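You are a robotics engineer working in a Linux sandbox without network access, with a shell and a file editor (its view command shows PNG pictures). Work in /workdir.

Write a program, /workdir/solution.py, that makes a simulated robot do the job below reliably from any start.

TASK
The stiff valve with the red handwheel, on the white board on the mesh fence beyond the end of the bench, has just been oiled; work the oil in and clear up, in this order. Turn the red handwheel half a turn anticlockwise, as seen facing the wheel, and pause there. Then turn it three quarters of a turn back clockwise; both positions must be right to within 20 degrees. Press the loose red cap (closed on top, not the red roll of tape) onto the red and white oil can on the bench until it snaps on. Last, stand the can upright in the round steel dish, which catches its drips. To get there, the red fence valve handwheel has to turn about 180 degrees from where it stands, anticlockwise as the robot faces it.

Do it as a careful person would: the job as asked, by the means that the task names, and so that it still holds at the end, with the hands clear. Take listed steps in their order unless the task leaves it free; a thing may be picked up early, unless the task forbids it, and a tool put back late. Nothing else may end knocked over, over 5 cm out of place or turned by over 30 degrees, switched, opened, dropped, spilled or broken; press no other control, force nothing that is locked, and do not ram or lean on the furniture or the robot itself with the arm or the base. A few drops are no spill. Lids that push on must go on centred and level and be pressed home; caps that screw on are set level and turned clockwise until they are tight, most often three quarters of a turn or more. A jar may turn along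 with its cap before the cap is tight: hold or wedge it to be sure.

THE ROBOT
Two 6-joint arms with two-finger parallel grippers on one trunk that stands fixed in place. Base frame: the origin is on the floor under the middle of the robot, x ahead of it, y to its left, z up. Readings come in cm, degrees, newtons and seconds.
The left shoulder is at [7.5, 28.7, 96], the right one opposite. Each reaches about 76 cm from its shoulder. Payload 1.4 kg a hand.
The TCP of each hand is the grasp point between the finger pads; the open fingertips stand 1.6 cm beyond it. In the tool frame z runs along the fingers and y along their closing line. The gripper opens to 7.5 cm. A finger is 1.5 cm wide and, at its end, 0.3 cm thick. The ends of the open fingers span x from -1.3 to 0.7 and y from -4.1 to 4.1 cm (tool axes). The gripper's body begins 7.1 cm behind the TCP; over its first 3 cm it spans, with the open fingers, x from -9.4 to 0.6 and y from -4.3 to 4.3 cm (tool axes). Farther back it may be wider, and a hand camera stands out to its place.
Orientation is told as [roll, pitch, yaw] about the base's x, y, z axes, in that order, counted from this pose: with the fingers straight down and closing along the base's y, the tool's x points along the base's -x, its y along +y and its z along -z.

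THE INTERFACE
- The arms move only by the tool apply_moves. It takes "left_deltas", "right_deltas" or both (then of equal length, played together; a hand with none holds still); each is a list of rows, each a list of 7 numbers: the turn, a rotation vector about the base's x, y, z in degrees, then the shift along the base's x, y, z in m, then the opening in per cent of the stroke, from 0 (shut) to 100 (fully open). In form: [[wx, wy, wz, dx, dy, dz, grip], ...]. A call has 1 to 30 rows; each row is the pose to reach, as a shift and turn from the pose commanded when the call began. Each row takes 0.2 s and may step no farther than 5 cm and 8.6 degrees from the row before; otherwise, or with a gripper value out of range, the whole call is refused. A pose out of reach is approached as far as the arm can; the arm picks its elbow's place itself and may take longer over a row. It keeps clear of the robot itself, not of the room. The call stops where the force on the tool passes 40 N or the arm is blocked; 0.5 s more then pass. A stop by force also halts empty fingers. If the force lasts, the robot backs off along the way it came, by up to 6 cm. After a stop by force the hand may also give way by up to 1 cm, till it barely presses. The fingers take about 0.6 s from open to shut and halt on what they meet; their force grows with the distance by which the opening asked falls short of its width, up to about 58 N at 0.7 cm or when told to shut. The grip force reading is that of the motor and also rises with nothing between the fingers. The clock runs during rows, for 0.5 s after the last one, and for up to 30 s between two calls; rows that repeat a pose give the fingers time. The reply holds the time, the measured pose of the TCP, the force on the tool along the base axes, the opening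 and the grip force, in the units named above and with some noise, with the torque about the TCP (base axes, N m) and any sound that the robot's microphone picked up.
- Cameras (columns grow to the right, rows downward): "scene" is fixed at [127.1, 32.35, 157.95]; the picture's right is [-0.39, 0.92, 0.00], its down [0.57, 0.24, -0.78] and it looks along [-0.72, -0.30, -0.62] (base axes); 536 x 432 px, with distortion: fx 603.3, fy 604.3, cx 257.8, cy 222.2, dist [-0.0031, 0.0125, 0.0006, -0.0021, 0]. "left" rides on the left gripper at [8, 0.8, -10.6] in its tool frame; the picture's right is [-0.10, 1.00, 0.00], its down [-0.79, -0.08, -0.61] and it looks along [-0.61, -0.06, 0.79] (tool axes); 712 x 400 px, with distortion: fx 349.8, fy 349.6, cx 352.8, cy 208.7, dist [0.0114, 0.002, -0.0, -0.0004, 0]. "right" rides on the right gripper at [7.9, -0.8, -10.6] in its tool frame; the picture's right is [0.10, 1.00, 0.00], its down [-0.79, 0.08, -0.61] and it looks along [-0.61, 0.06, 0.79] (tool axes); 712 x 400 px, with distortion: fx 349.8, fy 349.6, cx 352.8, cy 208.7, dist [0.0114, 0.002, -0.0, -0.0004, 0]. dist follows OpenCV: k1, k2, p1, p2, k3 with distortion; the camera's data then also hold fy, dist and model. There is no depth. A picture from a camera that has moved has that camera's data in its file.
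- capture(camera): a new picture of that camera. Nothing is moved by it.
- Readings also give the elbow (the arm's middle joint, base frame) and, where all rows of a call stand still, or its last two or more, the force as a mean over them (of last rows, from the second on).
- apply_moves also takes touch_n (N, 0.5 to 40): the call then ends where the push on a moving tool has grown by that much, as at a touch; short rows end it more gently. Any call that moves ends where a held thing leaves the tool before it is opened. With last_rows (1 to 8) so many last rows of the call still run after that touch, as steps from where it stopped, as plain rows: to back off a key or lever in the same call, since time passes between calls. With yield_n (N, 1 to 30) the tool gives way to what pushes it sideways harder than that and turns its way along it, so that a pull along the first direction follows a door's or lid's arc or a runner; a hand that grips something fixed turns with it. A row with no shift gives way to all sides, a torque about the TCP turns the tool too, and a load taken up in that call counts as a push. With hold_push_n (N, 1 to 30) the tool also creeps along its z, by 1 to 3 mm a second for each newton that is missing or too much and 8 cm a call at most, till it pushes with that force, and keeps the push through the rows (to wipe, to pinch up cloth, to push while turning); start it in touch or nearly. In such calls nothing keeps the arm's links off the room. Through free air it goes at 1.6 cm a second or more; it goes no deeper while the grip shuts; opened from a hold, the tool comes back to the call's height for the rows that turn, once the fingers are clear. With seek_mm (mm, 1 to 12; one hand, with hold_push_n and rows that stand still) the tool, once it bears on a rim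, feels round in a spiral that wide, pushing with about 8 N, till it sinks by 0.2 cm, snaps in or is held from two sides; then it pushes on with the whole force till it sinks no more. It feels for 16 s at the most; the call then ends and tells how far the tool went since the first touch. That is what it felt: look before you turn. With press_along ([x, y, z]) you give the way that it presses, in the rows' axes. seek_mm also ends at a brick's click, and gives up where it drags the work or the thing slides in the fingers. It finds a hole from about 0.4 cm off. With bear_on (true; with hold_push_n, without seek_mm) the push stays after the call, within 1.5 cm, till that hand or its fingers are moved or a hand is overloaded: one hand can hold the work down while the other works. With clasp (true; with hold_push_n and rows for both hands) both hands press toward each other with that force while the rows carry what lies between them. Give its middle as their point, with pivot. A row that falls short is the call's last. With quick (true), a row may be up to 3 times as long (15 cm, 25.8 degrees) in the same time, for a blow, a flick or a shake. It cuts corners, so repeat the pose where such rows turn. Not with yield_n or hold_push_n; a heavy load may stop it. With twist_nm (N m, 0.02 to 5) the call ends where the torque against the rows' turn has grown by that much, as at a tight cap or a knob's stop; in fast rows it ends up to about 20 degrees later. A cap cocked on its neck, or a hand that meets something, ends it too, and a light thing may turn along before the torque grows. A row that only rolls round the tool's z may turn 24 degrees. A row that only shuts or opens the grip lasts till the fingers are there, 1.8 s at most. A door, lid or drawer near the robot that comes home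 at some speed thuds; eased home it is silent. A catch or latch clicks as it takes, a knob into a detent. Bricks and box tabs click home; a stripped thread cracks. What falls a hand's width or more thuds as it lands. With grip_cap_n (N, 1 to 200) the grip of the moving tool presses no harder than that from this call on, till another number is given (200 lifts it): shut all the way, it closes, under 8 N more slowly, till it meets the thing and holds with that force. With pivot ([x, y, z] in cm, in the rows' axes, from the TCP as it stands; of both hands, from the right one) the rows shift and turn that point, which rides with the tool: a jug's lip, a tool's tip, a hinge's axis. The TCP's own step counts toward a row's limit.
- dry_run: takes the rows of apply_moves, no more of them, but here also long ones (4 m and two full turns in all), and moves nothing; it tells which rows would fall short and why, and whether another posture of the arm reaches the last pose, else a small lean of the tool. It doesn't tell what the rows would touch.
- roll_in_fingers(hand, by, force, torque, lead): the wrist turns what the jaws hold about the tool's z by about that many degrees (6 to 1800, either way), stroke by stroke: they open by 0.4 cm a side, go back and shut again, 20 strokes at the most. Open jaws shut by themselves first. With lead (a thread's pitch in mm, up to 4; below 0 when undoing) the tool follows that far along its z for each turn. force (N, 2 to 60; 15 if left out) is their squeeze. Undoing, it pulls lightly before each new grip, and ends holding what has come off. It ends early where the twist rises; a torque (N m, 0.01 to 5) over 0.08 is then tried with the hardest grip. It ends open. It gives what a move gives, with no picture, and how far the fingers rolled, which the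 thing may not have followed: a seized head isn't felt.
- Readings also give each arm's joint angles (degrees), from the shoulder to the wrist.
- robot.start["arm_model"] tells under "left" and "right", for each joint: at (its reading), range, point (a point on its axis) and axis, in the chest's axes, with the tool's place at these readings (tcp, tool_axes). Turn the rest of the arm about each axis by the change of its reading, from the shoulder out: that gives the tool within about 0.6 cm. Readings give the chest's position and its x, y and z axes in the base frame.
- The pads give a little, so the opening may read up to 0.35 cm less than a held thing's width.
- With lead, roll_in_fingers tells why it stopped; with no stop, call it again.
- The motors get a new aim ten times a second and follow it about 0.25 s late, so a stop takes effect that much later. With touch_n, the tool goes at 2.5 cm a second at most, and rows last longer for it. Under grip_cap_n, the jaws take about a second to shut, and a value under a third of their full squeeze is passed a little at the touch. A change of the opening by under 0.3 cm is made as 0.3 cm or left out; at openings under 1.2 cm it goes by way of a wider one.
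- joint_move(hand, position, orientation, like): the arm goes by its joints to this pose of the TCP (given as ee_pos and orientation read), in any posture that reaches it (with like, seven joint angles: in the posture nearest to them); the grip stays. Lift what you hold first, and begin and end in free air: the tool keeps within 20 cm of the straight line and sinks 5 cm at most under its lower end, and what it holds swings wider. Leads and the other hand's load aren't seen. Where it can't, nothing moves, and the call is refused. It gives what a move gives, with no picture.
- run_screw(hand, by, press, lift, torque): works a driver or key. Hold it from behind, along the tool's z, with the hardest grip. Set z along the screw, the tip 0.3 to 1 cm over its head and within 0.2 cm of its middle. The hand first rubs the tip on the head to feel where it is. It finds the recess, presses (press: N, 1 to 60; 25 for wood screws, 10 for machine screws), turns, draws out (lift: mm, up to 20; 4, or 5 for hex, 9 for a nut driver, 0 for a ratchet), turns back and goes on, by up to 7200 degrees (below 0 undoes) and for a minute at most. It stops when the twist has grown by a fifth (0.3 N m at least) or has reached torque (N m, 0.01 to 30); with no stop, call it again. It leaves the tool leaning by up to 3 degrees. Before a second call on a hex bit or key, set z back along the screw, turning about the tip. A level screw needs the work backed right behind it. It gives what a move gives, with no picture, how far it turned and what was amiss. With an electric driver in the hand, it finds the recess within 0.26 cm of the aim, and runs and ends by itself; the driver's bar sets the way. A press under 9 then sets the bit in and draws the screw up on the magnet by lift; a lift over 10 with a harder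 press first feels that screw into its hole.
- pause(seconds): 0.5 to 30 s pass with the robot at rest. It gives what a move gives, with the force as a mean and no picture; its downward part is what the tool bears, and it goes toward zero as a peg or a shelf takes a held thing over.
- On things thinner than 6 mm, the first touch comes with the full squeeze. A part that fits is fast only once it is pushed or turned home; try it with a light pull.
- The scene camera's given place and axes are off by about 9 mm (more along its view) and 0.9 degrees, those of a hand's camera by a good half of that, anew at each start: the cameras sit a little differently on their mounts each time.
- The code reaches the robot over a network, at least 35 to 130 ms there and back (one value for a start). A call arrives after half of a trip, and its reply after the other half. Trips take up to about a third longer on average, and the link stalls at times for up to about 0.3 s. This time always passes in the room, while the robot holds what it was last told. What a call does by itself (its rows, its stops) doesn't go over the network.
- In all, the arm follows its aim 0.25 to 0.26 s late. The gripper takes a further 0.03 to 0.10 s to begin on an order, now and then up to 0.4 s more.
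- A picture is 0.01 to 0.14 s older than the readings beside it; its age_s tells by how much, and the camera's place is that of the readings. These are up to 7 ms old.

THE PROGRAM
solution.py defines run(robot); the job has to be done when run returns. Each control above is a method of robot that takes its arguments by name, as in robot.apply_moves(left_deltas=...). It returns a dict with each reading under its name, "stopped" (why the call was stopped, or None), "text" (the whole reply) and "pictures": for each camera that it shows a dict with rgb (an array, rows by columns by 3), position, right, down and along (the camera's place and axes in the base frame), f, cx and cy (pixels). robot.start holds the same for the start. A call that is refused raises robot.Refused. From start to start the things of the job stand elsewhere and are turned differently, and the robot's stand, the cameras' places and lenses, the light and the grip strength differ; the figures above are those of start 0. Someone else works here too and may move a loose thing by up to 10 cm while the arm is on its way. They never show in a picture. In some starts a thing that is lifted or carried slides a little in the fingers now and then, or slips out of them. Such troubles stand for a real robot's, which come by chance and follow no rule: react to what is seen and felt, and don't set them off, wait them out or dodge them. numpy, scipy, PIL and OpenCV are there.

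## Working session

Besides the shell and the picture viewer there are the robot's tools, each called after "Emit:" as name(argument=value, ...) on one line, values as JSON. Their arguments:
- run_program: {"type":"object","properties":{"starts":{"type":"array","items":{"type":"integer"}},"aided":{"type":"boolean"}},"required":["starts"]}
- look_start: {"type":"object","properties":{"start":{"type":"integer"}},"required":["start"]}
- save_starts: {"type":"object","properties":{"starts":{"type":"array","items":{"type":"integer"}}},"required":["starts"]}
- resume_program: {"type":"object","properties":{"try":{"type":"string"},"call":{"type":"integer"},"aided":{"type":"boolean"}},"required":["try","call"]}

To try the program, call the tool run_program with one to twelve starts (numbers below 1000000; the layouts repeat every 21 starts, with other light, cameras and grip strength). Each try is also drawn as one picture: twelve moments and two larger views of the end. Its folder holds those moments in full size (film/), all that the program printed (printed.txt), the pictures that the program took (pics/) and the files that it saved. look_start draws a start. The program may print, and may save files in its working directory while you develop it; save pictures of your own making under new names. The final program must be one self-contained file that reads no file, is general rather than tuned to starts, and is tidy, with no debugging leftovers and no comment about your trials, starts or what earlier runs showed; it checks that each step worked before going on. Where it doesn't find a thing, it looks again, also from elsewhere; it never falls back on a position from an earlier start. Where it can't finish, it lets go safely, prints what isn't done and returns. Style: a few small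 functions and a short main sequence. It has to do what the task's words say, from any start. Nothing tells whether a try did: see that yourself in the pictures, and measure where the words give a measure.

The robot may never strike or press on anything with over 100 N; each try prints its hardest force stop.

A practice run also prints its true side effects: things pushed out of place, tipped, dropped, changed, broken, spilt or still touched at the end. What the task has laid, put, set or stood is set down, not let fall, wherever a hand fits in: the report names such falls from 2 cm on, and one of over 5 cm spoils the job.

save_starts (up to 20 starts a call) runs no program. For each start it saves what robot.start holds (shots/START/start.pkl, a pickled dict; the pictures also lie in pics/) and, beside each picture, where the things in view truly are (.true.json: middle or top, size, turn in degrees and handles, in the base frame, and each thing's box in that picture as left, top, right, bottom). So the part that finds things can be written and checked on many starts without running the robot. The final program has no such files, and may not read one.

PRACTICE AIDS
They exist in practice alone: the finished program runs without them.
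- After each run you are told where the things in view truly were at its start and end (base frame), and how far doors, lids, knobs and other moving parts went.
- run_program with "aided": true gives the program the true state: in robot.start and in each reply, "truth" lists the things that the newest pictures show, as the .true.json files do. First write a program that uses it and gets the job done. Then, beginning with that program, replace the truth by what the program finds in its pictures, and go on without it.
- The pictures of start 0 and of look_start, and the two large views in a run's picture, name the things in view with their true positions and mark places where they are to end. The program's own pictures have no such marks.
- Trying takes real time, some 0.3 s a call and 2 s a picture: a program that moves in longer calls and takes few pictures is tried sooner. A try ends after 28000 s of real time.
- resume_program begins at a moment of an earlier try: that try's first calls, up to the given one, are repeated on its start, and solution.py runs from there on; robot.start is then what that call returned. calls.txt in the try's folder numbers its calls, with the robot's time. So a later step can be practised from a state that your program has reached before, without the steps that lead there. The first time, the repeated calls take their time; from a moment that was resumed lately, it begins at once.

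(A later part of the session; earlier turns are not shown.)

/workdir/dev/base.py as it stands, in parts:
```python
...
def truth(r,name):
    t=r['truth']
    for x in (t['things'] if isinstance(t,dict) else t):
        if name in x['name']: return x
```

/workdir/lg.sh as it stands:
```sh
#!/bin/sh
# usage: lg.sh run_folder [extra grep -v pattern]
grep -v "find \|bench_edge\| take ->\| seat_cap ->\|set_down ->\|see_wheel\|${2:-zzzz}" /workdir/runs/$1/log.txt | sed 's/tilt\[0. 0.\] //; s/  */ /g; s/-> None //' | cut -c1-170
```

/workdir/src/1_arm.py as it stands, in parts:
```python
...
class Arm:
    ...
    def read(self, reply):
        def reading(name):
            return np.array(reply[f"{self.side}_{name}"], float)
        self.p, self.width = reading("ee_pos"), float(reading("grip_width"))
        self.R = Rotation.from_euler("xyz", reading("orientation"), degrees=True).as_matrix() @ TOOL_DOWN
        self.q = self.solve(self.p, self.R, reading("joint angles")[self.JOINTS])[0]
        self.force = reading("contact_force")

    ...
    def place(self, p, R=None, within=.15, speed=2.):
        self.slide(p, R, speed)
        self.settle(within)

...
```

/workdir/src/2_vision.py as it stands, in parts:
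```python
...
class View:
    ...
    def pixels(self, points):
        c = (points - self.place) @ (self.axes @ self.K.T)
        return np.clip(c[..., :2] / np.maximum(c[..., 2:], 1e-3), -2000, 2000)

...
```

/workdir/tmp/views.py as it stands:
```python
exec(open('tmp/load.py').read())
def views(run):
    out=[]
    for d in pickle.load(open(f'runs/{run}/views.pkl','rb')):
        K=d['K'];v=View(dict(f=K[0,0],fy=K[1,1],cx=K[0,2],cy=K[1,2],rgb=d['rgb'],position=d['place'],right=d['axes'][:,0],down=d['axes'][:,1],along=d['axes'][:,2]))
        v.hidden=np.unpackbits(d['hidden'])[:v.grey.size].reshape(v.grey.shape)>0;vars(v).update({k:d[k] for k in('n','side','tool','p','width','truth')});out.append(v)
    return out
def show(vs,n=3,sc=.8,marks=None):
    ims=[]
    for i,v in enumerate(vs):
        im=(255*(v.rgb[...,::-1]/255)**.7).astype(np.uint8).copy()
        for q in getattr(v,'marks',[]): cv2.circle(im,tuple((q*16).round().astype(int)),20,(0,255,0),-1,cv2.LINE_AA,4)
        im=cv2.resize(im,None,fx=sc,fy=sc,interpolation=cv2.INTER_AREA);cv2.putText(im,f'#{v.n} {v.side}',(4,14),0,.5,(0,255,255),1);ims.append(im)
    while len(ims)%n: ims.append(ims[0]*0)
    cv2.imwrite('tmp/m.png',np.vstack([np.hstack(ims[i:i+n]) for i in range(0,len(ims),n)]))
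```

```bash
cd /workdir; ls runs | tail -30; ./lg.sh 019_start38 | head -70
```

```text
015_start10
015_start17
015_start4
016_start0
016_start1
016_start4
016_start5
017_start0
017_start1
017_start4
017_start5
018_start23
018_start24
018_start27
018_start28
018_start29
018_start30
018_start31
018_start32
018_start33
018_start34
019_start23
019_start29
019_start35
019_start36
019_start37
019_start38
019_start39
019_start40
019_start41
 8.1 #7 plan_capping -> (right, Grasp(h26 dip14 z0.9), None) | 
 24.6 #14 cap_near -> Cap([72.74 2.28 77.16] m0.71) | cap=[73.5, 1.4, 74.3]
 31.8 #20 grip | r p[72.52 2.15 77.61] w6.51 F[-5. -2. 3.] push0 | cap=[73.6, 1.2, 74.3] can=[65.3, 12.0, 80.1]
 35.0 #23 cap_near -> Cap([69.83 0.78 92.55] tilt[ 0.17 -1.05] m0.93) | cap=[70.7, -0.1, 89.4]
 40.9 #30 can_near | can=[65.3, 12.0, 80.1]
 40.9 #30 seat_cap RAISED Failed('the can is not where it was')
 62.5 #52 bear_down | r p[71.71 1.87 77.67] w6.47 F[5. 4. 1.] push3 | cap=[73.1, 1.2, 74.4] can=[65.3, 12.0, 80.1]
 64.9 #54 grip | r p[71.64 1.87 77.73] w7.49 F[-1. -1. 0.] push0 | cap=[73.0, 1.1, 74.3] can=[65.3, 12.0, 80.1]
 68.8 #56 withdraw | r p[66.13 -0.85 93.35] w7.49 F[ 1. 0. -3.] push0 | cap=[73.0, 1.1, 74.3] can=[65.3, 12.0, 80.1]
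 72.8 #61 plan_capping -> (right, Grasp(h26 dip26 z0.4), None) | 
 85.9 #68 cap_near -> Cap([72.47 2.11 76.85] m0.93) | cap=[73.0, 1.1, 74.3]
 95.7 #77 grip | r p[71.97 1.78 76.32] w6.47 F[-6. -3. 0.] push0 | cap=[73.0, 1.0, 74.6] can=[65.3, 12.0, 80.1]
 99.0 #80 cap_near -> Cap([70.73 1.23 95.37] tilt[1.28 1.29] m0.77) | cap=[70.7, 0.0, 92.0]
 104.6 #87 can_near | can=[65.3, 12.0, 80.1]
 104.6 #87 seat_cap RAISED Failed('the can is not where it was')
 127.0 #110 bear_down | r p[71.37 1.65 75.9 ] w6.47 F[-5. -3. 4.] push3 | cap=[73.0, 1.2, 74.4] can=[65.3, 12.0, 80.1]
 129.8 #112 grip | r p[71.56 1.85 76.58] w7.49 F[3. 1. 0.] push0 | cap=[73.0, 1.2, 74.3] can=[65.3, 12.0, 80.1]
 133.8 #114 withdraw | r p[66.46 -0.77 93.74] w7.49 F[ 0. -0. -3.] push0 | cap=[73.0, 1.2, 74.3] can=[65.3, 12.0, 80.1]
 137.6 #119 plan_capping -> (right, Grasp(h26 dip26 z0.9), None) | 
 153.4 #128 cap_near -> Cap([72.6 2.27 76.84] m0.88) | cap=[73.0, 1.2, 74.3]
 163.2 #137 grip | r p[71.81 1.9 75.93] w6.44 F[-8. -4. 2.] push0 | cap=[73.0, 1.2, 74.3] can=[65.3, 12.0, 80.1]
 166.5 #140 cap_near -> Cap([71.01 1.77 93.53] tilt[4.58 4.48] m0.58) | cap=[70.4, 0.0, 90.2]
 172.9 #148 can_near -> [66.7 14.44 74.64] | can=[65.3, 12.0, 80.1]
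 174.0 #149 seat_cap RAISED Failed("the right arm can't reach [67. 14. 97.]")
 194.8 #171 bear_down | r p[71.61 1.84 75.89] w6.4 F[-6. -2. 5.] push3 | cap=[73.6, 1.5, 74.4] can=[65.3, 12.0, 80.1]
 197.3 #173 grip | r p[71.69 1.96 76.49] w7.49 F[-6. -4. 3.] push0 | cap=[73.8, 2.1, 74.3] can=[65.3, 12.0, 80.1]
 201.4 #175 withdraw | r p[66.58 -0.65 93.38] w7.49 F[ 4. 2. -3.] push0 | cap=[73.8, 2.1, 74.3] can=[65.3, 12.0, 80.1]
 205.2 #180 plan_capping -> (right, Grasp(h26 dip17 z0.4), None) | 
 224.3 #187 cap_near -> Cap([73.23 3.14 77.21] m0.81) | cap=[73.8, 2.1, 74.3]
 230.9 #192 grip | r p[72.57 2.79 76.04] w6.47 F[-10. -4. 3.] push0 | cap=[73.9, 2.1, 74.3] can=[65.3, 12.0, 80.1]
 234.3 #195 cap_near -> Cap([71.55 2.45 93.36] tilt[2.51 1.66] m0.61) | cap=[71.9, 1.2, 90.7]
 241.9 #204 can_near | can=[65.3, 12.0, 80.1]
 241.9 #204 seat_cap RAISED Failed('the can is not where it was')
 263.6 #227 bear_down | r p[72.18 2.65 76.12] w6.47 F[-9. -3. 6.] push3 | cap=[74.0, 2.2, 74.5] can=[65.3, 12.0, 80.1]
 266.3 #229 grip | r p[72.2 2.69 76.36] w7.49 F[-1. 1. 0.] push0 | cap=[73.8, 2.2, 74.3] can=[65.3, 12.0, 80.1]
 270.3 #231 withdraw | r p[66.84 -0.02 93.37] w7.49 F[ 6. 3. -3.] push0 | cap=[73.8, 2.2, 74.3] can=[65.3, 12.0, 80.1]
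 274.1 #236 plan_capping -> (right, Grasp(h26 dip23 z0.4), None) | 
 294.2 #243 cap_near -> Cap([73.25 3.15 76.96] m0.88) | cap=[73.8, 2.2, 74.3]
 304.2 !! stopped in row 1 (right hand): the force on the tool passed its limit at 40 N (the reading
 304.2 #253 take RAISED Failed('stopped in row 1 (right hand): the force on the tool passed its limit at 40 N (the readings are from after the stop); the commanded pose i
 305.6 #254 grip | r p[72.63 2.74 75.87] w7.49 F[13. 6. -5.] push0 | cap=[73.8, 2.2, 74.3] can=[65.3, 12.0, 80.1]
 309.7 #256 withdraw | r p[67.63 0.14 94.6 ] w7.49 F[-5. -3. -3.] push0 | cap=[73.8, 2.2, 74.3] can=[65.3, 12.0, 80.1]
 313.5 #261 plan_capping -> (right, Grasp(h26 dip14 z0.4), None) | 
 334.0 #271 cap_near -> Cap([73.06 3.21 77.25] m0.70) | cap=[73.8, 2.2, 74.3]
 343.4 #279 grip | r p[72.59 3.01 76.73] w6.51 F[7. 3. 1.] push0 | cap=[73.8, 2.2, 74.3] can=[65.3, 12.0, 80.1]
 346.4 #282 cap_near -> Cap([70.85 2.02 95.38] tilt[ 0.03 -0.71] m0.69) | cap=[71.5, 1.1, 91.8]
 352.2 #289 can_near | can=[65.3, 12.0, 80.1]
 352.2 #289 seat_cap RAISED Failed('the can is not where it was')
 375.7 #313 bear_down | r p[71.93 2.78 76.57] w6.4 F[ 9. 5. -3.] push3 | cap=[73.7, 2.2, 74.4] can=[65.3, 12.0, 80.1]
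 378.1 #315 grip | r p[72.01 2.84 77.28] w7.49 F[-4. -2. -1.] push0 | cap=[73.6, 2.2, 74.3] can=[65.3, 12.0, 80.1]
 382.1 #317 withdraw | r p[67.02 0.2 94.91] w7.49 F[ 0. -0. -2.] push0 | cap=[73.6, 2.2, 74.3] can=[65.3, 12.0, 80.1]
 386.2 #322 plan_capping -> (right, Grasp(h26 dip14 z0.4), None) | 
 404.8 #330 cap_near -> Cap([72.88 3.16 77.21] m0.72) | cap=[73.6, 2.2, 74.3]
 414.6 #339 grip | r p[72.7 3.03 77.58] w6.44 F[4. 2. 0.] push0 | cap=[73.7, 2.1, 74.3] can=[65.3, 12.0, 80.1]
 418.1 #342 cap_near -> Cap([70.24 1.72 93.5 ] tilt[0.6 0.27] m0.82) | cap=[71.1, 0.8, 90.2]
 424.1 #349 can_near | can=[65.3, 12.0, 80.1]
 424.1 #349 seat_cap RAISED Failed('the can is not where it was')
 445.4 #371 bear_down | r p[71.77 2.64 77.41] w6.4 F[2. 2. 3.] push3 | cap=[73.1, 1.9, 74.3] can=[65.3, 12.0, 80.1]
 448.1 #373 grip | r p[71.84 2.62 77.8 ] w7.49 F[-0. -1. -1.] push0 | cap=[73.1, 1.9, 74.3] can=[65.3, 12.0, 80.1]
 452.3 #375 withdraw | r p[66.79 0.08 95.1 ] w7.49 F[-6. -4. -1.] push0 | cap=[73.1, 1.9, 74.3] can=[65.3, 12.0, 80.1]
 456.4 #380 plan_capping -> (right, Grasp(h26 dip26 z1.4), None) | 
 474.4 #390 cap_near -> Cap([72.67 3.05 76.87] m0.89) | cap=[73.1, 1.9, 74.3]
 483.5 #398 grip | r p[72.05 2.73 76.02] w6.4 F[-7. -4. 2.] push0 | cap=[73.1, 1.9, 74.4] can=[65.3, 12.0, 80.1]
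 486.9 #401 cap_near -> Cap([71.44 2.54 94.63] tilt[2.02 1.23] m0.57) | cap=[71.4, 1.1, 91.4]
 496.2 #412 can_near | can=[65.3, 12.0, 80.1]
 496.2 #412 seat_cap RAISED Failed('the can is not where it was')
 518.0 #434 bear_down | r p[71.61 2.56 75.92] w6.4 F[-0. 0. 2.] push3 | cap=[73.4, 2.0, 74.3] can=[65.3, 12.0, 80.1]
 520.6 #436 grip | r p[71.74 2.6 76.51] w7.49 F[ 2. 0. -1.] push0 | cap=[73.3, 2.0, 74.3] can=[65.3, 12.0, 80.1]
 524.7 #438 withdraw | r p[66.97 0.06 95.16] w7.49 F[ 0. 0. -3.] push0 | cap=[73.3, 2.0, 74.3] can=[65.3, 12.0, 80.1]
```

```bash
cd /workdir; ./lg.sh 018_start32 | head -60; ls runs/018_start32 runs/018_start32/pics | head -70
```

```text
 8.0 #7 plan_capping -> (left, Grasp(h8 dip32 z0.4), [65. 17.34 72. ]) | 
 17.7 #15 can_near -> [65.34 10.88 72.32] | can=[64.4, 11.9, 80.1]
 24.8 #20 grip | l p[65.13 10.92 83.59] w6.47 F[-2. 2. 1.] push0 | cap=[70.0, 4.9, 74.3] can=[64.4, 11.9, 80.1]
 29.3 #25 lift_can | can=[64.1, 11.9, 81.5]
 36.0 #33 sink | l p[64.71 17.43 85.31] w6.47 F[-2. -0. -3.] push-2 | cap=[70.0, 4.9, 74.3] can=[63.9, 17.9, 81.7]
 38.4 #35 grip | l p[64.2 17.47 84.57] w7.47 F[-1. 0. 0.] push0 | cap=[70.0, 4.9, 74.3] can=[62.4, 18.2, 80.1]
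 41.1 #37 withdraw | l p[60.53 18.29 93.91] w7.47 F[ 0. -1. -2.] push0 | cap=[70.0, 4.9, 74.3] can=[62.4, 18.2, 80.1]
 44.7 #42 plan_capping -> (left, Grasp(h-12 dip41 z0.4), None) | 
 55.0 #49 cap_near -> Cap([70.32 3.75 75.33] m0.96) | cap=[70.0, 4.9, 74.3]
 63.6 #57 grip | l p[69.83 3.94 74.97] w6.4 F[ 1. -2. -2.] push0 | cap=[70.1, 4.6, 74.3] can=[62.4, 18.2, 80.1]
 66.8 #60 cap_near -> Cap([66.81 4.89 94.2 ] tilt[0.98 0.13] m0.93) | cap=[66.7, 5.8, 93.0]
 72.5 #67 can_near -> [63.43 17.52 72.24] | can=[62.4, 18.2, 80.1]
 76.0 #71 cap_near -> Cap([63.34 17.46 93.55] tilt[-0.05 -0.58] m0.92) | cap=[63.1, 17.9, 92.6]
 78.1 #74 cap_near -> Cap([63.32 17.56 90.14] tilt[-0.25 -0.04] m0.78) | cap=[63.2, 17.9, 89.2]
 78.1 #74 can_near -> [63.09 17.78 72.46] | can=[62.4, 18.2, 80.1]
 79.8 #77 cap_near -> Cap([63.33 17.71 89.34] tilt[-0.11 -0.09] m0.87) | cap=[63.1, 18.1, 88.4]
 79.8 #77 can_near -> [62.98 17.78 72.54] | can=[62.4, 18.2, 80.1]
 87.0 #86 sink | l p[62.31 18. 88.17] w6.4 F[ 2. -1. 0.] push0 | cap=[62.8, 18.2, 87.8] can=[62.6, 18.2, 80.1]
 93.1 !! heard: snap
 93.1 #92 press | l p[61.88 18.02 87.19] w6.4 F[ 1. -2. 13.] push12 | cap=[62.6, 18.3, 87.4] can=[62.6, 18.2, 80.1]
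 96.2 #94 grip | l p[62.07 18.01 87.65] w7.51 F[ 0. -1. 1.] push0 | cap=[62.6, 18.2, 87.3] can=[62.6, 18.2, 80.1]
 98.8 #96 withdraw | l p[57.43 19.03 94.04] w7.51 F[ 0. 0. -4.] push0 | cap=[62.6, 18.2, 87.3] can=[62.6, 18.2, 80.1]
 109.3 #108 cap_near -> Cap([62.65 17.62 88.41] m0.81) | cap=[62.6, 18.2, 87.3]
 115.9 #113 grip | l p[62.38 17.7 84.34] w6.47 F[-4. 0. 1.] push0 | cap=[62.6, 18.0, 87.3] can=[62.6, 18.0, 80.1]
 122.2 #119 lift_can | can=[62.5, 18.1, 87.0]
 135.9 #135 sink | l p[54.95 35.57 85.85] w6.47 F[ 0. 0. -4.] push-2 | cap=[55.1, 35.5, 88.8] can=[55.3, 35.5, 81.6]
 138.2 #137 grip | l p[54.91 35.52 85.73] w7.47 F[-0. -0. 0.] push0 | cap=[55.5, 35.5, 88.7] can=[55.5, 35.5, 81.5]
 141.2 #139 withdraw | l p[49.31 34.99 94.23] w7.47 F[ 1. 0. -5.] push0 | cap=[55.5, 35.5, 88.7] can=[55.5, 35.5, 81.5]
runs/018_start32:
calls.txt
film
film.png
log.txt
pics
printed.txt
solution.py
views.pkl

runs/018_start32/pics:
000_left.json
000_left.png
000_right.json
000_right.png
000_scene.json
000_scene.png
002_right.json
002_right.png
006_scene.json
006_scene.png
007_left.json
007_left.png
008_right.json
008_right.png
011_scene.json
011_scene.png
012_left.json
012_left.png
013_right.json
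013_right.png
017_left.json
017_left.png
047_scene.json
047_scene.png
048_left.json
048_left.png
049_right.json
049_right.png
052_scene.json
052_scene.png
053_left.json
053_left.png
054_right.json
054_right.png
057_left.json
057_left.png
071_left.json
071_left.png
073_scene.json
073_scene.png
074_left.json
074_left.png
075_right.json
075_right.png
078_left.json
078_left.png
083_left.json
083_left.png
086_left.json
086_left.png
089_left.json
089_left.png
115_scene.json
115_scene.png
116_left.json
116_left.png
117_right.json
117_right.png
119_scene.json
```

```bash
cd /workdir; for s in 29 36 40 23; do echo == $s; awk '$0 ~ /w 6\./ || /stopped|heard/' runs/019_start$s/moves.txt | python3 -c "
import sys,re
L=sys.stdin.read().splitlines()
for i,l in enumerate(L):
    m=re.search(r' w (\S+) g (\S+)',l)
    if float(m[2])<30 or 'pop' in l or 'left the' in l:
        for k in L[max(0,i-2):i+2]: print(k[:170])
        print()
" | head -30; done
```

```text
== 29
182 184.0 l 7 [63.75, 24.43, 83.2] w 6.47 g 41.4 F [-3.  1.  2.] push 0.0 cap=[63.4, 24.4, 87.3] can=[63.4, 24.5, 80.1]
183 185.6 l 5 [63.67, 24.45, 83.41] w 6.47 g 41.5 F [-0. -1. -5.] push -2.5 cap=[63.4, 24.4, 87.3] can=[63.2, 24.5, 80.1]
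184 186.4 l 1 [64.17, 24.36, 85.93] w 6.54 g 0.0 F [-1. -0. -3.] push -2.5 cap=[62.6, 24.5, 87.3] can=[62.6, 24.5, 80.1]
185 187.7 l 1 [64.18, 24.46, 85.89] w 6.3 g 41.0 F [ 0.  1. -1.] push -2.5 cap=[62.6, 24.5, 87.3] can=[62.6, 24.5, 80.1]

190 192.9 l 2 [63.1, 24.34, 90.08] w 6.3 g 41.2 F [-1.  0. -7.] push -2.5 cap=[61.6, 24.5, 91.4] can=[61.1, 24.6, 84.2]
191 193.7 l 1 [63.46, 24.33, 90.82] w 6.3 g 41.0 F [ 1.  0. -6.] push -2.5 cap=[61.9, 24.5, 92.1] can=[61.6, 24.5, 84.9]
192 194.5 l 1 [64.13, 24.39, 91.92] w 6.51 g 0.1 F [ 0. -0. -4.] push -2.5 cap=[63.7, 25.4, 87.5] can=[63.3, 25.3, 80.3]
193 196.4 l 1 [64.85, 24.26, 93.99] w 0.03 g 0.0 F [ 1.  0. -0.] push -2.5 cap=[62.8, 25.3, 87.3] can=[62.8, 25.3, 80.1] stopped in row 1 (left hand): the held thing left

191 193.7 l 1 [63.46, 24.33, 90.82] w 6.3 g 41.0 F [ 1.  0. -6.] push -2.5 cap=[61.9, 24.5, 92.1] can=[61.6, 24.5, 84.9]
192 194.5 l 1 [64.13, 24.39, 91.92] w 6.51 g 0.1 F [ 0. -0. -4.] push -2.5 cap=[63.7, 25.4, 87.5] can=[63.3, 25.3, 80.3]
193 196.4 l 1 [64.85, 24.26, 93.99] w 0.03 g 0.0 F [ 1.  0. -0.] push -2.5 cap=[62.8, 25.3, 87.3] can=[62.8, 25.3, 80.1] stopped in row 1 (left hand): the held thing left
213 219.5 l 7 [63.02, 25.29, 83.21] w 6.47 g 41.1 F [-2.  0.  2.] push 0.0 cap=[62.8, 25.3, 87.3] can=[62.8, 25.3, 80.1]

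== 36
292 297.7 l 1 [58.39, 21.7, 83.27] w 6.5 g 41.1 F [ 1.  1. -6.] push -2.5 cap=[57.6, 21.9, 88.3] can=[57.5, 21.9, 81.1]
293 298.5 l 1 [58.41, 21.73, 83.35] w 6.5 g 40.9 F [ 1.  0. -5.] push -2.5 cap=[57.6, 21.9, 88.4] can=[57.5, 22.0, 81.2]
294 300.1 l 5 [59.58, 21.62, 91.86] w 3.31 g 0.1 F [ 2. -0. -2.] push -2.5 cap=[56.5, 22.9, 87.3] can=[56.5, 22.9, 80.1] stopped in row 5 (left hand): the held thing left
315 322.5 l 7 [57.35, 22.87, 82.19] w 6.5 g 40.9 F [-3.  0.  2.] push 0.0 cap=[56.5, 22.9, 87.3] can=[56.5, 22.9, 80.1]

438 433.8 l 1 [57.3, 22.77, 83.36] w 6.5 g 42.3 F [ 1. -0. -1.] push 0.1 cap=[56.5, 22.8, 88.4] can=[56.4, 22.8, 81.2]
439 434.6 l 1 [58.19, 22.63, 84.29] w 6.38 g 35.7 F [-2.  1.  1.] push 0.0 cap=[56.4, 22.9, 87.3] can=[56.4, 22.9, 80.1]
440 435.5 l 2 [58.07, 22.65, 84.57] w 6.31 g 38.3 F [-1. -0. -2.] push 0.7 cap=[56.3, 22.9, 87.6] can=[56.3, 22.9, 80.1] heard: pop
441 436.5 l 2 [57.83, 22.66, 84.57] w 6.31 g 38.6 F [ 2. -1. -0.] push 1.4 cap=[56.2, 22.9, 87.6] can=[56.2, 22.9, 80.1]

== 40
74 80.1 l 7 [60.34, 19.75, 82.84] w 6.5 g 43.1 F [-2.  0.  2.] push 0.0 cap=[60.0, 20.0, 87.3] can=[60.0, 20.0, 80.1]
75 81.7 l 5 [60.22, 19.8, 83.08] w 6.5 g 43.2 F [ 2.  1. -6.] push -2.5 cap=[59.8, 20.0, 87.3] can=[59.7, 20.0, 80.1]
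76 82.5 l 1 [60.6, 19.67, 85.28] w 6.58 g 0.3 F [-1.  1. -2.] push -2.5 cap=[59.5, 20.0, 87.3] can=[59.5, 20.0, 80.1]
77 83.4 l 1 [60.61, 19.74, 85.27] w 6.45 g 41.9 F [ 2. -1. -1.] push -2.5 cap=[59.5, 19.9, 87.3] can=[59.5, 20.0, 80.1]

== 23
```

View /workdir/start0/pics/000_scene.png

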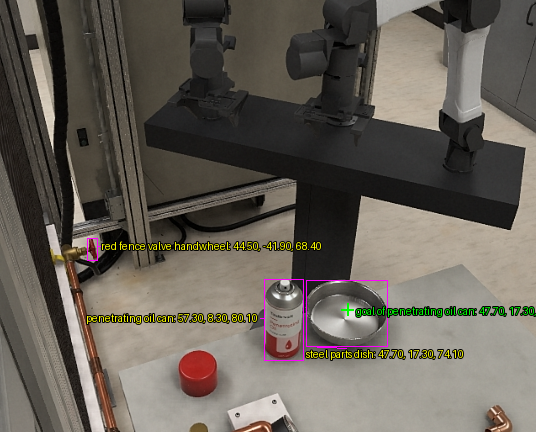

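```bash
cd /workdir; for s in 29 36 40; do echo == $s; awk '$0 ~ / w 6\./ || /stopped|heard/' runs/019_start$s/moves.txt | python3 -c "
import sys,re
L=sys.stdin.read().splitlines()
prev=None;out=[]
for l in L:
    n,t=l.split()[:2];m=re.search(r' w (\S+) g (\S+)',l);z=re.search(r'\[(.*?)\]',l)[1].split(',')[2]
    cap=re.search(r'cap=\[(.*?)\]',l)[1].split(',')[2];can=re.search(r'can=\[(.*?)\]',l)[1].split(',')[2]
    if prev is None or int(n)-prev>4: out.append('\n#'+n+' t'+t+':')
    prev=int(n)
    out.append('%.0f/%.1f/%.1f%s'%(float(z),float(cap)-74.3 if float(can)<80.3 and abs(float(cap)-87.3)>.5 else 0,float(can)-80.1,('!%s,%s'%(m[1],m[2]) if float(m[2])<30 else '')))
print(' '.join(out))
" ; done; grep -h "stopped" runs/01[789]_*/moves.txt | sed 's/.*stopped/stopped/' | sed 's/row [0-9]*//' | cut -c1-90 | sort | uniq -c
```

```text
== 29

#19 t25.8: 75/0.0/0.0 75/0.0/0.0 93/18.5/0.0 93/18.8/0.0 94/19.7/0.0 96/21.1/0.0 95/20.1/0.0 94/19.5/0.0 93/18.9/0.0 93/18.6/0.0 90/15.7/0.0 90/15.2/0.0 89/14.2/0.0 89/14.1/0.0 89/14.0/0.0 89/14.1/0.0 89/14.6/0.0 89/14.6/0.0 89/14.5/0.0 89/14.4/0.0 89/14.0/0.0 88/13.8/0.0 88/0.0/0.0 88/0.0/0.0 88/0.0/0.0 88/0.0/0.0 88/0.0/0.0 88/0.0/0.0 88/0.0/0.0 87/0.0/0.0 87/0.0/0.0 87/0.0/0.0 87/0.0/0.0 88/0.0/0.0 
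#80 t84.8: 83/0.0/0.0 84/0.0/0.0 84/0.0/0.5 84/0.0/1.0 91/0.0/7.2 91/0.0/7.7 91/0.0/7.7 91/0.0/7.7 91/0.0/7.6 91/0.0/7.4 90/0.0/7.0 90/0.0/6.2 89/0.0/5.8 89/0.0/5.2 88/0.0/4.7 87/0.0/4.1 87/0.0/3.7 86/0.0/3.1 86/0.0/2.5 85/0.0/2.1 85/0.0/1.5 84/0.0/0.9 84/0.0/0.5 83/0.0/0.0 83/0.0/0.0 83/0.0/0.0 83/0.0/0.0 83/0.0/0.0 83/0.0/0.0 
#130 t133.6: 83/0.0/0.0 84/0.0/0.0 84/0.0/0.4 84/0.0/0.8 85/0.0/1.2 91/0.0/7.4 91/0.0/7.7 91/0.0/7.7 91/0.0/7.7 91/0.0/7.6 91/0.0/7.5 90/0.0/6.8 90/0.0/6.3 89/0.0/5.7 89/0.0/5.3 88/0.0/4.6 87/0.0/4.0 87/0.0/3.6 86/0.0/3.0 86/0.0/2.6 85/0.0/2.1 85/0.0/1.6 84/0.0/1.0 84/0.0/0.5 84/0.0/0.1 83/0.0/0.0 83/0.0/0.0 83/0.0/0.0 83/0.0/0.0 83/0.0/0.0 
#182 t184.0: 83/0.0/0.0 83/0.0/0.0 86/0.0/0.0!6.54,0.0 86/0.0/0.0 86/0.0/0.0 86/0.0/0.0 86/0.0/0.0 87/0.0/1.1 90/0.0/4.1 91/0.0/4.8 92/0.0/0.2!6.51,0.1 94/0.0/0.0!0.03,0.0 
#213 t219.5: 83/0.0/0.0 83/0.0/0.0 84/0.0/0.6 84/0.0/1.0 91/0.0/7.2 91/0.0/7.6 91/0.0/7.6 91/0.0/7.6 91/0.0/7.5 91/0.0/7.4 90/0.0/6.7 89/0.0/6.1 89/0.0/5.6 88/0.0/5.0 88/0.0/4.5 87/0.0/4.0 87/0.0/3.5 86/0.0/2.9 86/0.0/2.5 85/0.0/2.0 85/0.0/1.4 84/0.0/0.8 84/0.0/0.2 83/0.0/0.1 83/0.0/0.0 83/0.0/0.0 83/0.0/0.0 83/0.0/0.0 83/0.0/0.0 
#263 t268.5: 83/0.0/0.0 84/0.0/0.0 84/0.0/0.6 84/0.0/1.0 91/0.0/7.1 91/0.0/7.5 91/0.0/7.8 91/0.0/7.9 91/0.0/7.7 91/0.0/7.5 91/0.0/7.3 90/0.0/6.8 90/0.0/6.3 89/0.0/5.9 89/0.0/5.3 88/0.0/4.6 88/0.0/4.2 87/0.0/3.7 87/0.0/3.2 86/0.0/2.6 86/0.0/2.1 85/0.0/1.7 85/0.0/1.4 85/0.0/1.4 85/0.0/1.4 85/0.0/1.4 85/0.0/1.4 85/0.0/1.4
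== 36

#22 t28.1: 74/0.0/0.0 75/1.1/0.0 94/19.7/0.0 94/20.5/0.0 94/20.4/0.0 93/19.3/0.0 93/19.3/0.0 82/7.3/0.0 81/7.1/0.0 81/7.1/0.0 81/6.6/0.0 80/6.2/0.0 80/6.1/0.0 80/5.4/0.0 79/4.3/0.0 78/4.0/0.0 77/3.3/0.0 77/3.0/0.0 77/2.6/0.0 76/1.8/0.0 75/0.9/0.0 74/0.3/0.0 74/0.3/0.0 74/0.1/0.0 74/0.1/0.0 74/0.0/0.0 74/0.1/0.0 
#73 t84.6: 75/0.0/0.0 75/0.1/0.0 93/18.3/0.0 94/20.2/0.0 94/19.8/0.0 93/19.2/0.0 93/18.9/0.0 82/6.8/0.0 82/7.1/0.0 82/6.8/0.0 81/6.4/0.0 81/6.4/0.0 80/5.5/0.0 80/4.9/0.0 79/4.5/0.0 79/4.0/0.0 78/3.0/0.0 78/2.7/0.0 78/2.7/0.0 77/2.0/0.0 76/0.9/0.0 75/0.3/0.0 75/0.2/0.0 75/0.2/0.0 75/0.2/0.0 75/0.2/0.0 75/0.2/0.0 
#129 t145.6: 74/0.0/0.0 75/1.3/0.0 94/20.8/0.0 94/20.8/0.0 94/20.8/0.0 93/20.3/0.0 92/19.0/0.0 92/18.5/0.0 89/15.8/0.0 89/15.4/0.0 88/15.0/0.0 87/14.0/0.0 87/13.9/0.0 88/14.2/0.0 88/14.4/0.0 88/14.7/0.0 88/14.7/0.0 88/14.7/0.0 88/14.5/0.0 88/14.3/0.0 87/14.2/0.0 87/13.7/0.0 87/0.0/0.0 86/0.0/0.0 86/0.0/0.0 86/0.0/0.0 86/0.0/0.0 86/0.0/0.0 86/0.0/0.0 86/0.0/0.0 86/0.0/0.0 86/0.0/0.0 86/0.0/0.0 
#190 t202.8: 82/0.0/0.0 82/0.0/0.0 83/0.0/0.6 83/0.0/1.1 90/0.0/7.3 90/0.0/7.6 90/0.0/7.7 90/0.0/7.7 90/0.0/7.4 90/0.0/7.4 89/0.0/7.0 89/0.0/6.2 88/0.0/5.7 88/0.0/5.2 87/0.0/4.8 87/0.0/4.2 86/0.0/3.7 86/0.0/3.2 85/0.0/2.8 85/0.0/2.2 84/0.0/1.8 84/0.0/1.2 83/0.0/0.6 83/0.0/0.2 82/0.0/0.0 82/0.0/0.0 82/0.0/0.0 82/0.0/0.0 82/0.0/0.0 
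#240 t249.3: 82/0.0/0.0 82/0.0/0.1 83/0.0/1.1 89/0.0/7.2 90/0.0/7.4 90/0.0/7.8 90/0.0/7.9 90/0.0/7.9 90/0.0/7.8 90/0.0/7.5 89/0.0/7.2 89/0.0/6.6 88/0.0/6.1 88/0.0/5.6 87/0.0/5.0 87/0.0/4.5 86/0.0/4.1 86/0.0/3.5 85/0.0/3.0 85/0.0/2.5 84/0.0/2.0 84/0.0/1.4 83/0.0/0.7 83/0.0/0.5 82/0.0/0.0 82/0.0/0.0 82/0.0/0.0 82/0.0/0.0 82/0.0/0.0 82/0.0/0.0 
#290 t295.6: 82/0.0/0.0 82/0.0/0.0 83/0.0/1.0 83/0.0/1.1 92/0.0/0.0!3.31,0.1 
#315 t322.5: 82/0.0/0.0 82/0.0/0.1 83/0.0/0.9 83/0.0/0.9 83/0.0/1.1 90/0.0/7.7 90/0.0/7.7 90/0.0/7.7 90/0.0/7.3 90/0.0/7.2 89/0.0/7.0 89/0.0/6.2 88/0.0/5.7 88/0.0/5.2 87/0.0/4.6 86/0.0/4.1 86/0.0/3.7 85/0.0/3.0 85/0.0/2.6 84/0.0/2.0 84/0.0/1.5 83/0.0/1.0 83/0.0/0.5 82/0.0/0.0 82/0.0/0.1 82/0.0/0.1 82/0.0/0.1 82/0.0/0.1 82/0.0/0.1 
#366 t369.9: 82/0.0/0.0 82/0.0/0.1 83/0.0/0.8 84/0.0/1.2 90/0.0/7.5 90/0.0/7.7 90/0.0/7.8 90/0.0/7.6 90/0.0/7.5 90/0.0/7.4 89/0.0/6.8 88/0.0/6.2 88/0.0/5.5 87/0.0/5.0 87/0.0/4.5 86/0.0/4.0 86/0.0/3.5 85/0.0/3.0 85/0.0/2.4 84/0.0/2.0 84/0.0/1.4 83/0.0/1.0 83/0.0/0.5 82/0.0/0.0 82/0.0/0.0 82/0.0/0.0 82/0.0/0.0 82/0.0/0.0 82/0.0/0.0 
#416 t416.0: 82/0.0/0.0 82/0.0/0.1 83/0.0/1.1 89/0.0/7.2 90/0.0/7.4 90/0.0/7.7 90/0.0/7.8 90/0.0/7.9 90/0.0/7.7 90/0.0/7.6 90/0.0/7.3 89/0.0/6.4 88/0.0/5.7 88/0.0/5.4 87/0.0/4.8 86/0.0/4.2 86/0.0/3.7 85/0.0/3.2 85/0.0/2.7 84/0.0/2.2 84/0.0/1.7 83/0.0/1.1 84/0.0/0.0 85/0.0/0.0 85/0.0/0.0 85/0.0/0.1 85/0.0/0.0 
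#462 t459.6: 82/0.0/0.0 82/0.0/0.1 83/0.0/0.7 83/0.0/1.1 84/0.0/1.2 90/0.0/7.9 90/0.0/7.9 90/0.0/7.6 90/0.0/7.7 90/0.0/7.6 90/0.0/7.3 89/0.0/6.5 88/0.0/5.9 88/0.0/5.4 87/0.0/4.9 87/0.0/4.4 86/0.0/4.0 86/0.0/3.4 85/0.0/2.9 85/0.0/2.5 84/0.0/1.8 84/0.0/1.4 83/0.0/0.8 82/0.0/0.1 82/0.0/0.0 82/0.0/0.0 82/0.0/0.0 82/0.0/0.0 82/0.0/0.0 
#512 t506.3: 82/0.0/0.0 83/0.0/0.1 83/0.0/0.7 84/0.0/1.1 90/0.0/7.2 90/0.0/7.5 90/0.0/7.5 90/0.0/7.4 90/0.0/7.4 90/0.0/7.3 89/0.0/6.6 89/0.0/6.0 88/0.0/5.4 87/0.0/4.9 87/0.0/4.4 86/0.0/3.8 86/0.0/3.3 85/0.0/2.9 85/0.0/2.4 84/0.0/1.8 84/0.0/1.4 83/0.0/0.7 83/0.0/0.2 82/0.0/0.0 82/0.0/0.0 82/0.0/0.0 82/0.0/0.0 82/0.0/0.0 82/0.0/0.0
== 40

#19 t25.7: 74/0.0/0.0 75/0.0/0.0 93/18.1/0.0 94/19.5/0.0 95/20.7/0.0 96/21.9/0.0 95/20.5/0.0 94/19.6/0.0 93/19.0/0.0 90/16.0/0.0 90/15.4/0.0 90/15.3/0.0 89/14.8/0.0 89/14.7/0.0 89/14.4/0.0 88/13.9/0.0 88/0.0/0.0 87/0.0/0.0 87/0.0/0.0 87/0.0/0.0 87/0.0/0.0 87/0.0/0.0 87/0.0/0.0 87/0.0/0.0 87/0.0/0.0 87/0.0/0.0 87/0.0/0.0 87/0.0/0.0 
#74 t80.1: 83/0.0/0.0 83/0.0/0.0 85/0.0/0.0!6.58,0.3 85/0.0/0.0 85/0.0/0.0 85/0.0/0.0 85/0.0/0.0 87/0.0/2.0 90/0.0/4.3 90/0.0/5.0 91/0.0/5.4 91/0.0/5.5 91/0.0/5.3 91/0.0/5.3 90/0.0/5.2 90/0.0/4.8 89/0.0/4.1 89/0.0/3.5 88/0.0/3.1 88/0.0/2.5 87/0.0/2.0 87/0.0/1.5 86/0.0/1.0 86/0.0/0.6 85/0.0/0.1 85/0.0/0.0 85/0.0/0.0 85/0.0/0.0 85/0.0/0.0 85/0.0/0.0 
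#125 t130.6: 83/0.0/0.0 83/0.0/0.0 84/0.0/1.0 84/0.0/1.0 84/0.0/1.3 91/0.0/7.6 91/0.0/7.9 91/0.0/7.9 91/0.0/7.9 91/0.0/7.8 90/0.0/7.6 90/0.0/7.2 89/0.0/6.5 89/0.0/5.8 88/0.0/5.3 88/0.0/4.8 87/0.0/4.4 87/0.0/3.8 86/0.0/3.2 86/0.0/2.8 85/0.0/2.2 85/0.0/1.8 84/0.0/1.3 84/0.0/0.8 83/0.0/0.2 83/0.0/0.0 83/0.0/0.0 83/0.0/0.0 83/0.0/0.0 83/0.0/0.0 83/0.0/0.0 
#177 t182.2: 83/0.0/0.0 83/0.0/0.0 84/0.0/0.7 84/0.0/1.0 90/0.0/7.2 91/0.0/7.4 91/0.0/7.7 92/0.0/8.6 91/0.0/8.1 91/0.0/8.1 91/0.0/7.9 91/0.0/7.8 90/0.0/7.3 89/0.0/6.6 89/0.0/6.1 88/0.0/5.6 88/0.0/5.0 87/0.0/4.5 87/0.0/4.1 86/0.0/3.5 86/0.0/3.0 85/0.0/2.5 85/0.0/2.0 84/0.0/1.5 84/0.0/1.4 84/0.0/1.4 84/0.0/1.4 84/0.0/1.4 84/0.0/1.4 84/0.0/1.4
      2 stopped in  (left hand): the held thing left the tool; the commanded pose is now the measu
      1 stopped in  (right hand): the arm was blocked; the commanded pose is now the measured one
      1 stopped in  (right hand): the force on the tool passed its limit at 40 N (the readings are
```

```bash
cd /workdir; for d in runs/01[789]_*; do echo -n "$(basename $d) "; grep -m1 "plan_capping" $d/log.txt | sed 's/.*-> //; s/| *$//' | tr '\n' ' '; grep "cap_near -> Cap" $d/log.txt | python3 -c "
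import sys,re,numpy as np
o=[]
for l in sys.stdin:
    a=np.array(re.search(r'Cap\(\[(.*?)\]',l)[1].split(),float);t=np.array(re.search(r'cap=\[(.*?)\]',l)[1].split(','),float)
    k='low' if t[2]<75 else 'can' if abs(t[2]-87.3)<.11 else None
    if k and k not in [x[0] for x in o]: o.append((k,(a-t).round(1)))
print(*[f'{k}{v}' for k,v in o])"; done; grep -n "can_near\|seat_cap" runs/019_start36/log.txt | head -5 | cut -c1-200;  grep -m3 "plan_capping\|cap_near" runs/019_start36/log.txt | cut -c1-200
```

```text
017_start0 (right, Grasp(h24 dip35 z0.4), None)   low[ 0.8 -0.  -0.2] can[ 0.9  0.1 -1.2]
017_start1 (left, Grasp(h-16 dip47 z0.4), None)   low[-1.2  0.   0.9] can[-1.7  0.3  0.6]
017_start4 (left, Grasp(h-10 dip35 z0.9), [65.4  20.76 72.  ])   low[ 1.  -0.2 -1.2] can[ 0.8  0.  -0.8]
017_start5 (left, Grasp(h-15 dip44 z0.4), None)   low[ 1.   0.1 -0.7] can[ 0.8  0.2 -0.8]
018_start23 (left, Grasp(h15 dip32 z0.9), [54.6  12.61 72.  ])   low[ 0.2 -1.1  0.8] can[ 0.1 -0.5  1. ]
018_start24 (left, Grasp(h9 dip32 z0.4), None)   low[ 0.8 -0.  -0.1] can[ 0.6 -0.  -0.5]
018_start27 (left, Grasp(h-9 dip47 z0.4), [62.5 26.5 72. ])   low[ 0.7 -0.6 -0.5] can[ 0.8 -0.  -0.7]
018_start28 (left, Grasp(h5 dip38 z0.4), None)   low[ 1.2  0.1 -1.2] can[ 1.1 -0.1 -1.5]
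018_start29 (left, Grasp(h-5 dip47 z0.4), None)   low[ 0.7 -0.2 -0.2] can[ 0.6 -0.  -0.1]
018_start30 (left, Grasp(h-15 dip44 z0.4), None)   low[ 0.6 -0.7  0.2] can[ 0.5 -0.2  0.2]
018_start31 (left, Grasp(h-10 dip50 z0.4), None)   low[ 0.6 -0.7  0.5] can[ 0.2 -0.5  1.1]
018_start32 (left, Grasp(h8 dip32 z0.4), [65.   17.34 72.  ])   low[ 0.3 -1.2  1. ] can[ 0.  -0.6  1.1]
018_start33 (left, Grasp(h5 dip38 z0.4), None)   low[ 0.6 -0.4 -0. ] can[ 0.7 -0.5 -0.2]
018_start34 (left, Grasp(h-25 dip47 z0.4), None)   low[ 0.2 -1.1  0.7] can[ 0.1 -0.5  1. ]
019_start23 (left, Grasp(h15 dip32 z0.4), [54.63 12.76 72.  ])   low[ 0.3 -1.1  0.8] can[ 0.1 -0.6  1. ]
019_start29 (left, Grasp(h-5 dip47 z0.4), None)   low[ 0.7 -0.1 -0.2] can[ 0.4 -0.1 -0.1]
019_start35 (left, Grasp(h-19 dip50 z0.4), [63.87 30.55 72.  ])   low[ 0.9 -0.2 -1.1] can[ 1.2 -0.2 -1.5]
019_start36 (left, Grasp(h-21 dip35 z0.9), None)   low[ 0.9 -0.4 -0.9] can[ 1.  -0.3 -1.1]
019_start37 (left, Grasp(h-10 dip38 z0.4), [57.31 19.86 72.  ])   low[ 0.1 -1.2  1. ] can[ 0.3 -0.4  1.3]
019_start38 (right, Grasp(h26 dip14 z0.9), None)   low[-0.8  0.9  2.9]
019_start39 (right, Grasp(h25 dip11 z0.9), None)   low[0.2 0.4 1. ] can[ 0.7 -0.2 -0.3]
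019_start40 (left, Grasp(h0 dip47 z0.4), None)   low[ 0.8 -0.5 -0.3] can[ 0.6 -0.4 -0.5]
019_start41 (left, Grasp(h-9 dip38 z0.4), [64.51 22.21 72.  ])   low[ 0.7 -0.7  0.2] can[ 0.7 -0.   0.3]
14:  37.1 #31 can_near -> None  | can=[57.6, 21.8, 80.1]
15:  37.1 #31 seat_cap RAISED Failed('the can is not where it was')
33:  93.5 #82 can_near -> None  | can=[57.6, 21.8, 80.1]
34:  93.5 #82 seat_cap RAISED Failed('the can is not where it was')
52: 154.4 #138 can_near -> [58.91 21.66 70.68]  | can=[57.6, 21.8, 80.1]
   7.7 #7 plan_capping -> (left, Grasp(h-21 dip35 z0.9), None)  | 
  19.5 #14 cap_near -> Cap([70.9   4.5  73.36] tilt[0. 0.] m0.96)  | cap=[70.0, 4.9, 74.3]
  31.6 #25 cap_near -> Cap([67.1   6.09 93.36] tilt[ 0.82 -0.37] m0.90)  | cap=[66.4, 6.3, 94.1]
```

```bash
cd /workdir; cat > tmp/t30.py <<'E'
exec(open('tmp/views.py').read())
out=[]
for run,ns in [('019_start36',[25,31,82,138]),('019_start38',[23,30,87,148]),('019_start29',None)]:
    vs=views(run)
    if ns is None: sel=[v for v in vs if v.width<7 and v.side=='left'][:4]
    else: sel=[v for v in vs if v.n in ns]
    for v in sel:
        can=np.array(v.truth['can']['centre']);dome=can+[0,0,5.2]
        print(run,v.n,v.p,'dip',np.degrees(np.arcsin(-v.tool[2,2])).round(1),'cam',v.place.round(1),'dome px',v.pixels(dome).round())
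        v.marks=[v.pixels(dome)]
    out+=sel
show(out,4,.55)
E
python3 tmp/t30.py; cat tmp/load.py
```

```text
019_start36 25 [66.84  6.24 94.05] dip 36.0 cam [55.4 11.6 94.1] dome px [ 2000. -2000.]
019_start36 31 [48.63 23.2  94.34] dip 34.2 cam [36.3 26.1 94. ] dome px [347.  43.]
019_start36 82 [48.99 22.83 94.08] dip 35.0 cam [36.7 25.6 93.9] dome px [352.  47.]
019_start36 138 [48.76 22.96 93.94] dip 38.4 cam [36.5 25.9 94.5] dome px [354.  64.]
019_start38 23 [69.26  0.48 93.1 ] dip 15.5 cam [59.  -5.3 88.4] dome px [732.   2.]
019_start38 30 [56.06  6.55 89.01] dip 16.4 cam [47.  -1.1 84.5] dome px [338.  85.]
019_start38 87 [55.13  5.65 90.12] dip 24.5 cam [45.5 -2.1 87.3] dome px [342.  94.]
019_start38 148 [56.72  7.16 92.18] dip 26.2 cam [47.2 -0.9 89.8] dome px [336.  60.]
019_start29 22 [66.52 12.68 93.14] dip 46.2 cam [54.2 15.2 94.8] dome px [ 757. -148.]
019_start29 25 [54.45 25.96 93.41] dip 46.3 cam [42.1 28.4 95.1] dome px [340. 111.]
019_start29 29 [54.43 25.94 95.72] dip 44.0 cam [42.  28.4 96.9] dome px [337.  70.]
019_start29 34 [63.74 24.81 93.12] dip 44.0 cam [51.4 27.3 94.3] dome px [320.  10.]
for f in ('1_arm','2_vision'): exec(open(f'src/{f}.py').read())
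import pickle,time,glob,sys
np.set_printoptions(precision=2,suppress=True,linewidth=200)
def tr(x,n): return [np.array(t['centre']) for t in x if n in t['name']][0]
def data():
  for f in sorted(glob.glob('runs/014_*/data.pkl')):
    d=pickle.load(open(f,'rb'))
    class Rb: start=d['start']
    T=d['start']['truth'];w=tr(T,'handwheel');cap=w+[25.6,39.8,5.9];can=tr(T,'oil can');dish=tr(T,'dish')
    room=bearing(room_axes(View(d['start']['pictures']['scene']),range(0,90,10))[:,0])
    H={s:Hand(Rb,s,room) for s in('left','right')};V=[]
    for x in d['shots']:
        v=View(x['pic'])
        if x['cam']!='scene':
            h=H[x['cam']];h.p,h.R=x['p'],x['R'];h.levelled(v)
        else: v.axes=rotation(room*UP)@room_axes(v,[room]).T@v.axes
        V.append(v)
    yield f[9:-9],V,w,cap,can,dish,room,H
```

View /workdir/tmp/m.png

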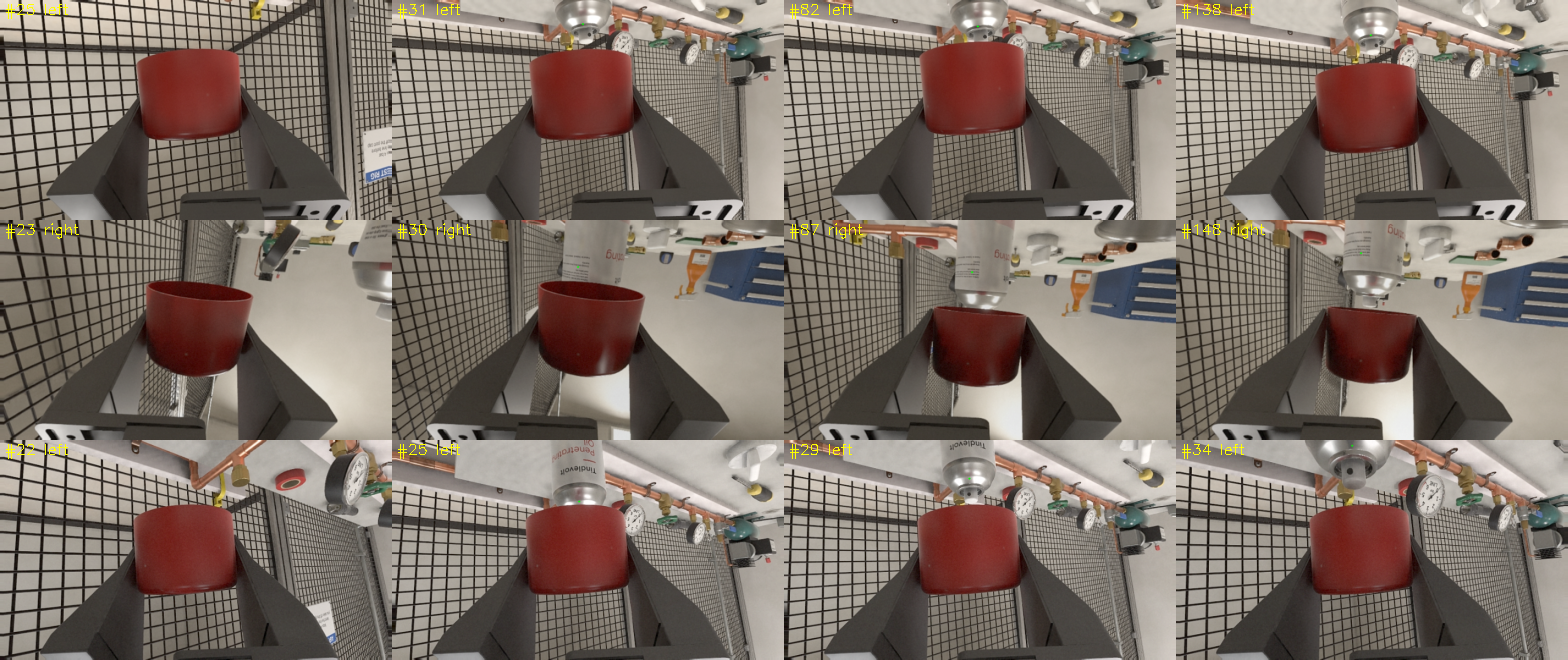

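```bash
cd /workdir; cat > tmp/t31.py <<'E'
exec(open('tmp/views.py').read())
out=[]
for run in ['019_start40','019_start29','019_start35','019_start41']:
    vs=views(run)
    sel=[v for v in vs if 6<v.width<7 and v.side=='left' and v.truth['can']['centre'][2]>83][:3]
    for v in sel:
        can=np.array(v.truth['can']['centre'])
        print(run,v.n,v.p,'dip',np.degrees(np.arcsin(-v.tool[2,2])).round(1),can,v.p[2]-can[2])
        v.rgb[v.red&~v.hidden]*=[1,.3,.3]; v.rgb[v.hidden]=v.rgb[v.hidden]*.5+[0,0,60]
    out+=sel
show(out,4,.55)
E
python3 tmp/t31.py
```

```text
019_start40 85 [60.29 19.73 90.81] dip 25.2 [59.1 20.  85.5] 5.310000000000002
019_start40 132 [59.61 19.8  90.81] dip 25.7 [59.1 19.9 88. ] 2.8100000000000023
019_start40 184 [59.81 19.6  90.77] dip 25.6 [59.1 19.8 87.8] 2.969999999999999
019_start29 86 [63.2  24.58 91.18] dip 26.0 [62.9 24.6 87.8] 3.3800000000000097
019_start29 137 [63.44 24.38 91.21] dip 25.6 [63.  24.4 87.8] 3.4099999999999966
019_start29 219 [62.78 25.13 91.07] dip 25.9 [62.5 25.2 87.7] 3.3699999999999903
019_start35 128 [63.63 30.28 89.45] dip 26.4 [62.5 30.3 87.6] 1.8500000000000085
019_start35 179 [63.96 30.   89.94] dip 24.9 [63.1 30.1 88.1] 1.8400000000000034
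019_start35 232 [63.82 30.04 89.78] dip 25.3 [62.9 30.  87.8] 1.980000000000004
019_start41 121 [63.79 22.52 91.33] dip 26.1 [63.3 22.7 87.8] 3.530000000000001
019_start41 171 [63.87 22.28 91.38] dip 25.4 [63.7 22.5 87.5] 3.8799999999999955
019_start41 174 [57.74 32.79 91.82] dip 25.0 [57.6 32.7 88. ] 3.819999999999993
```

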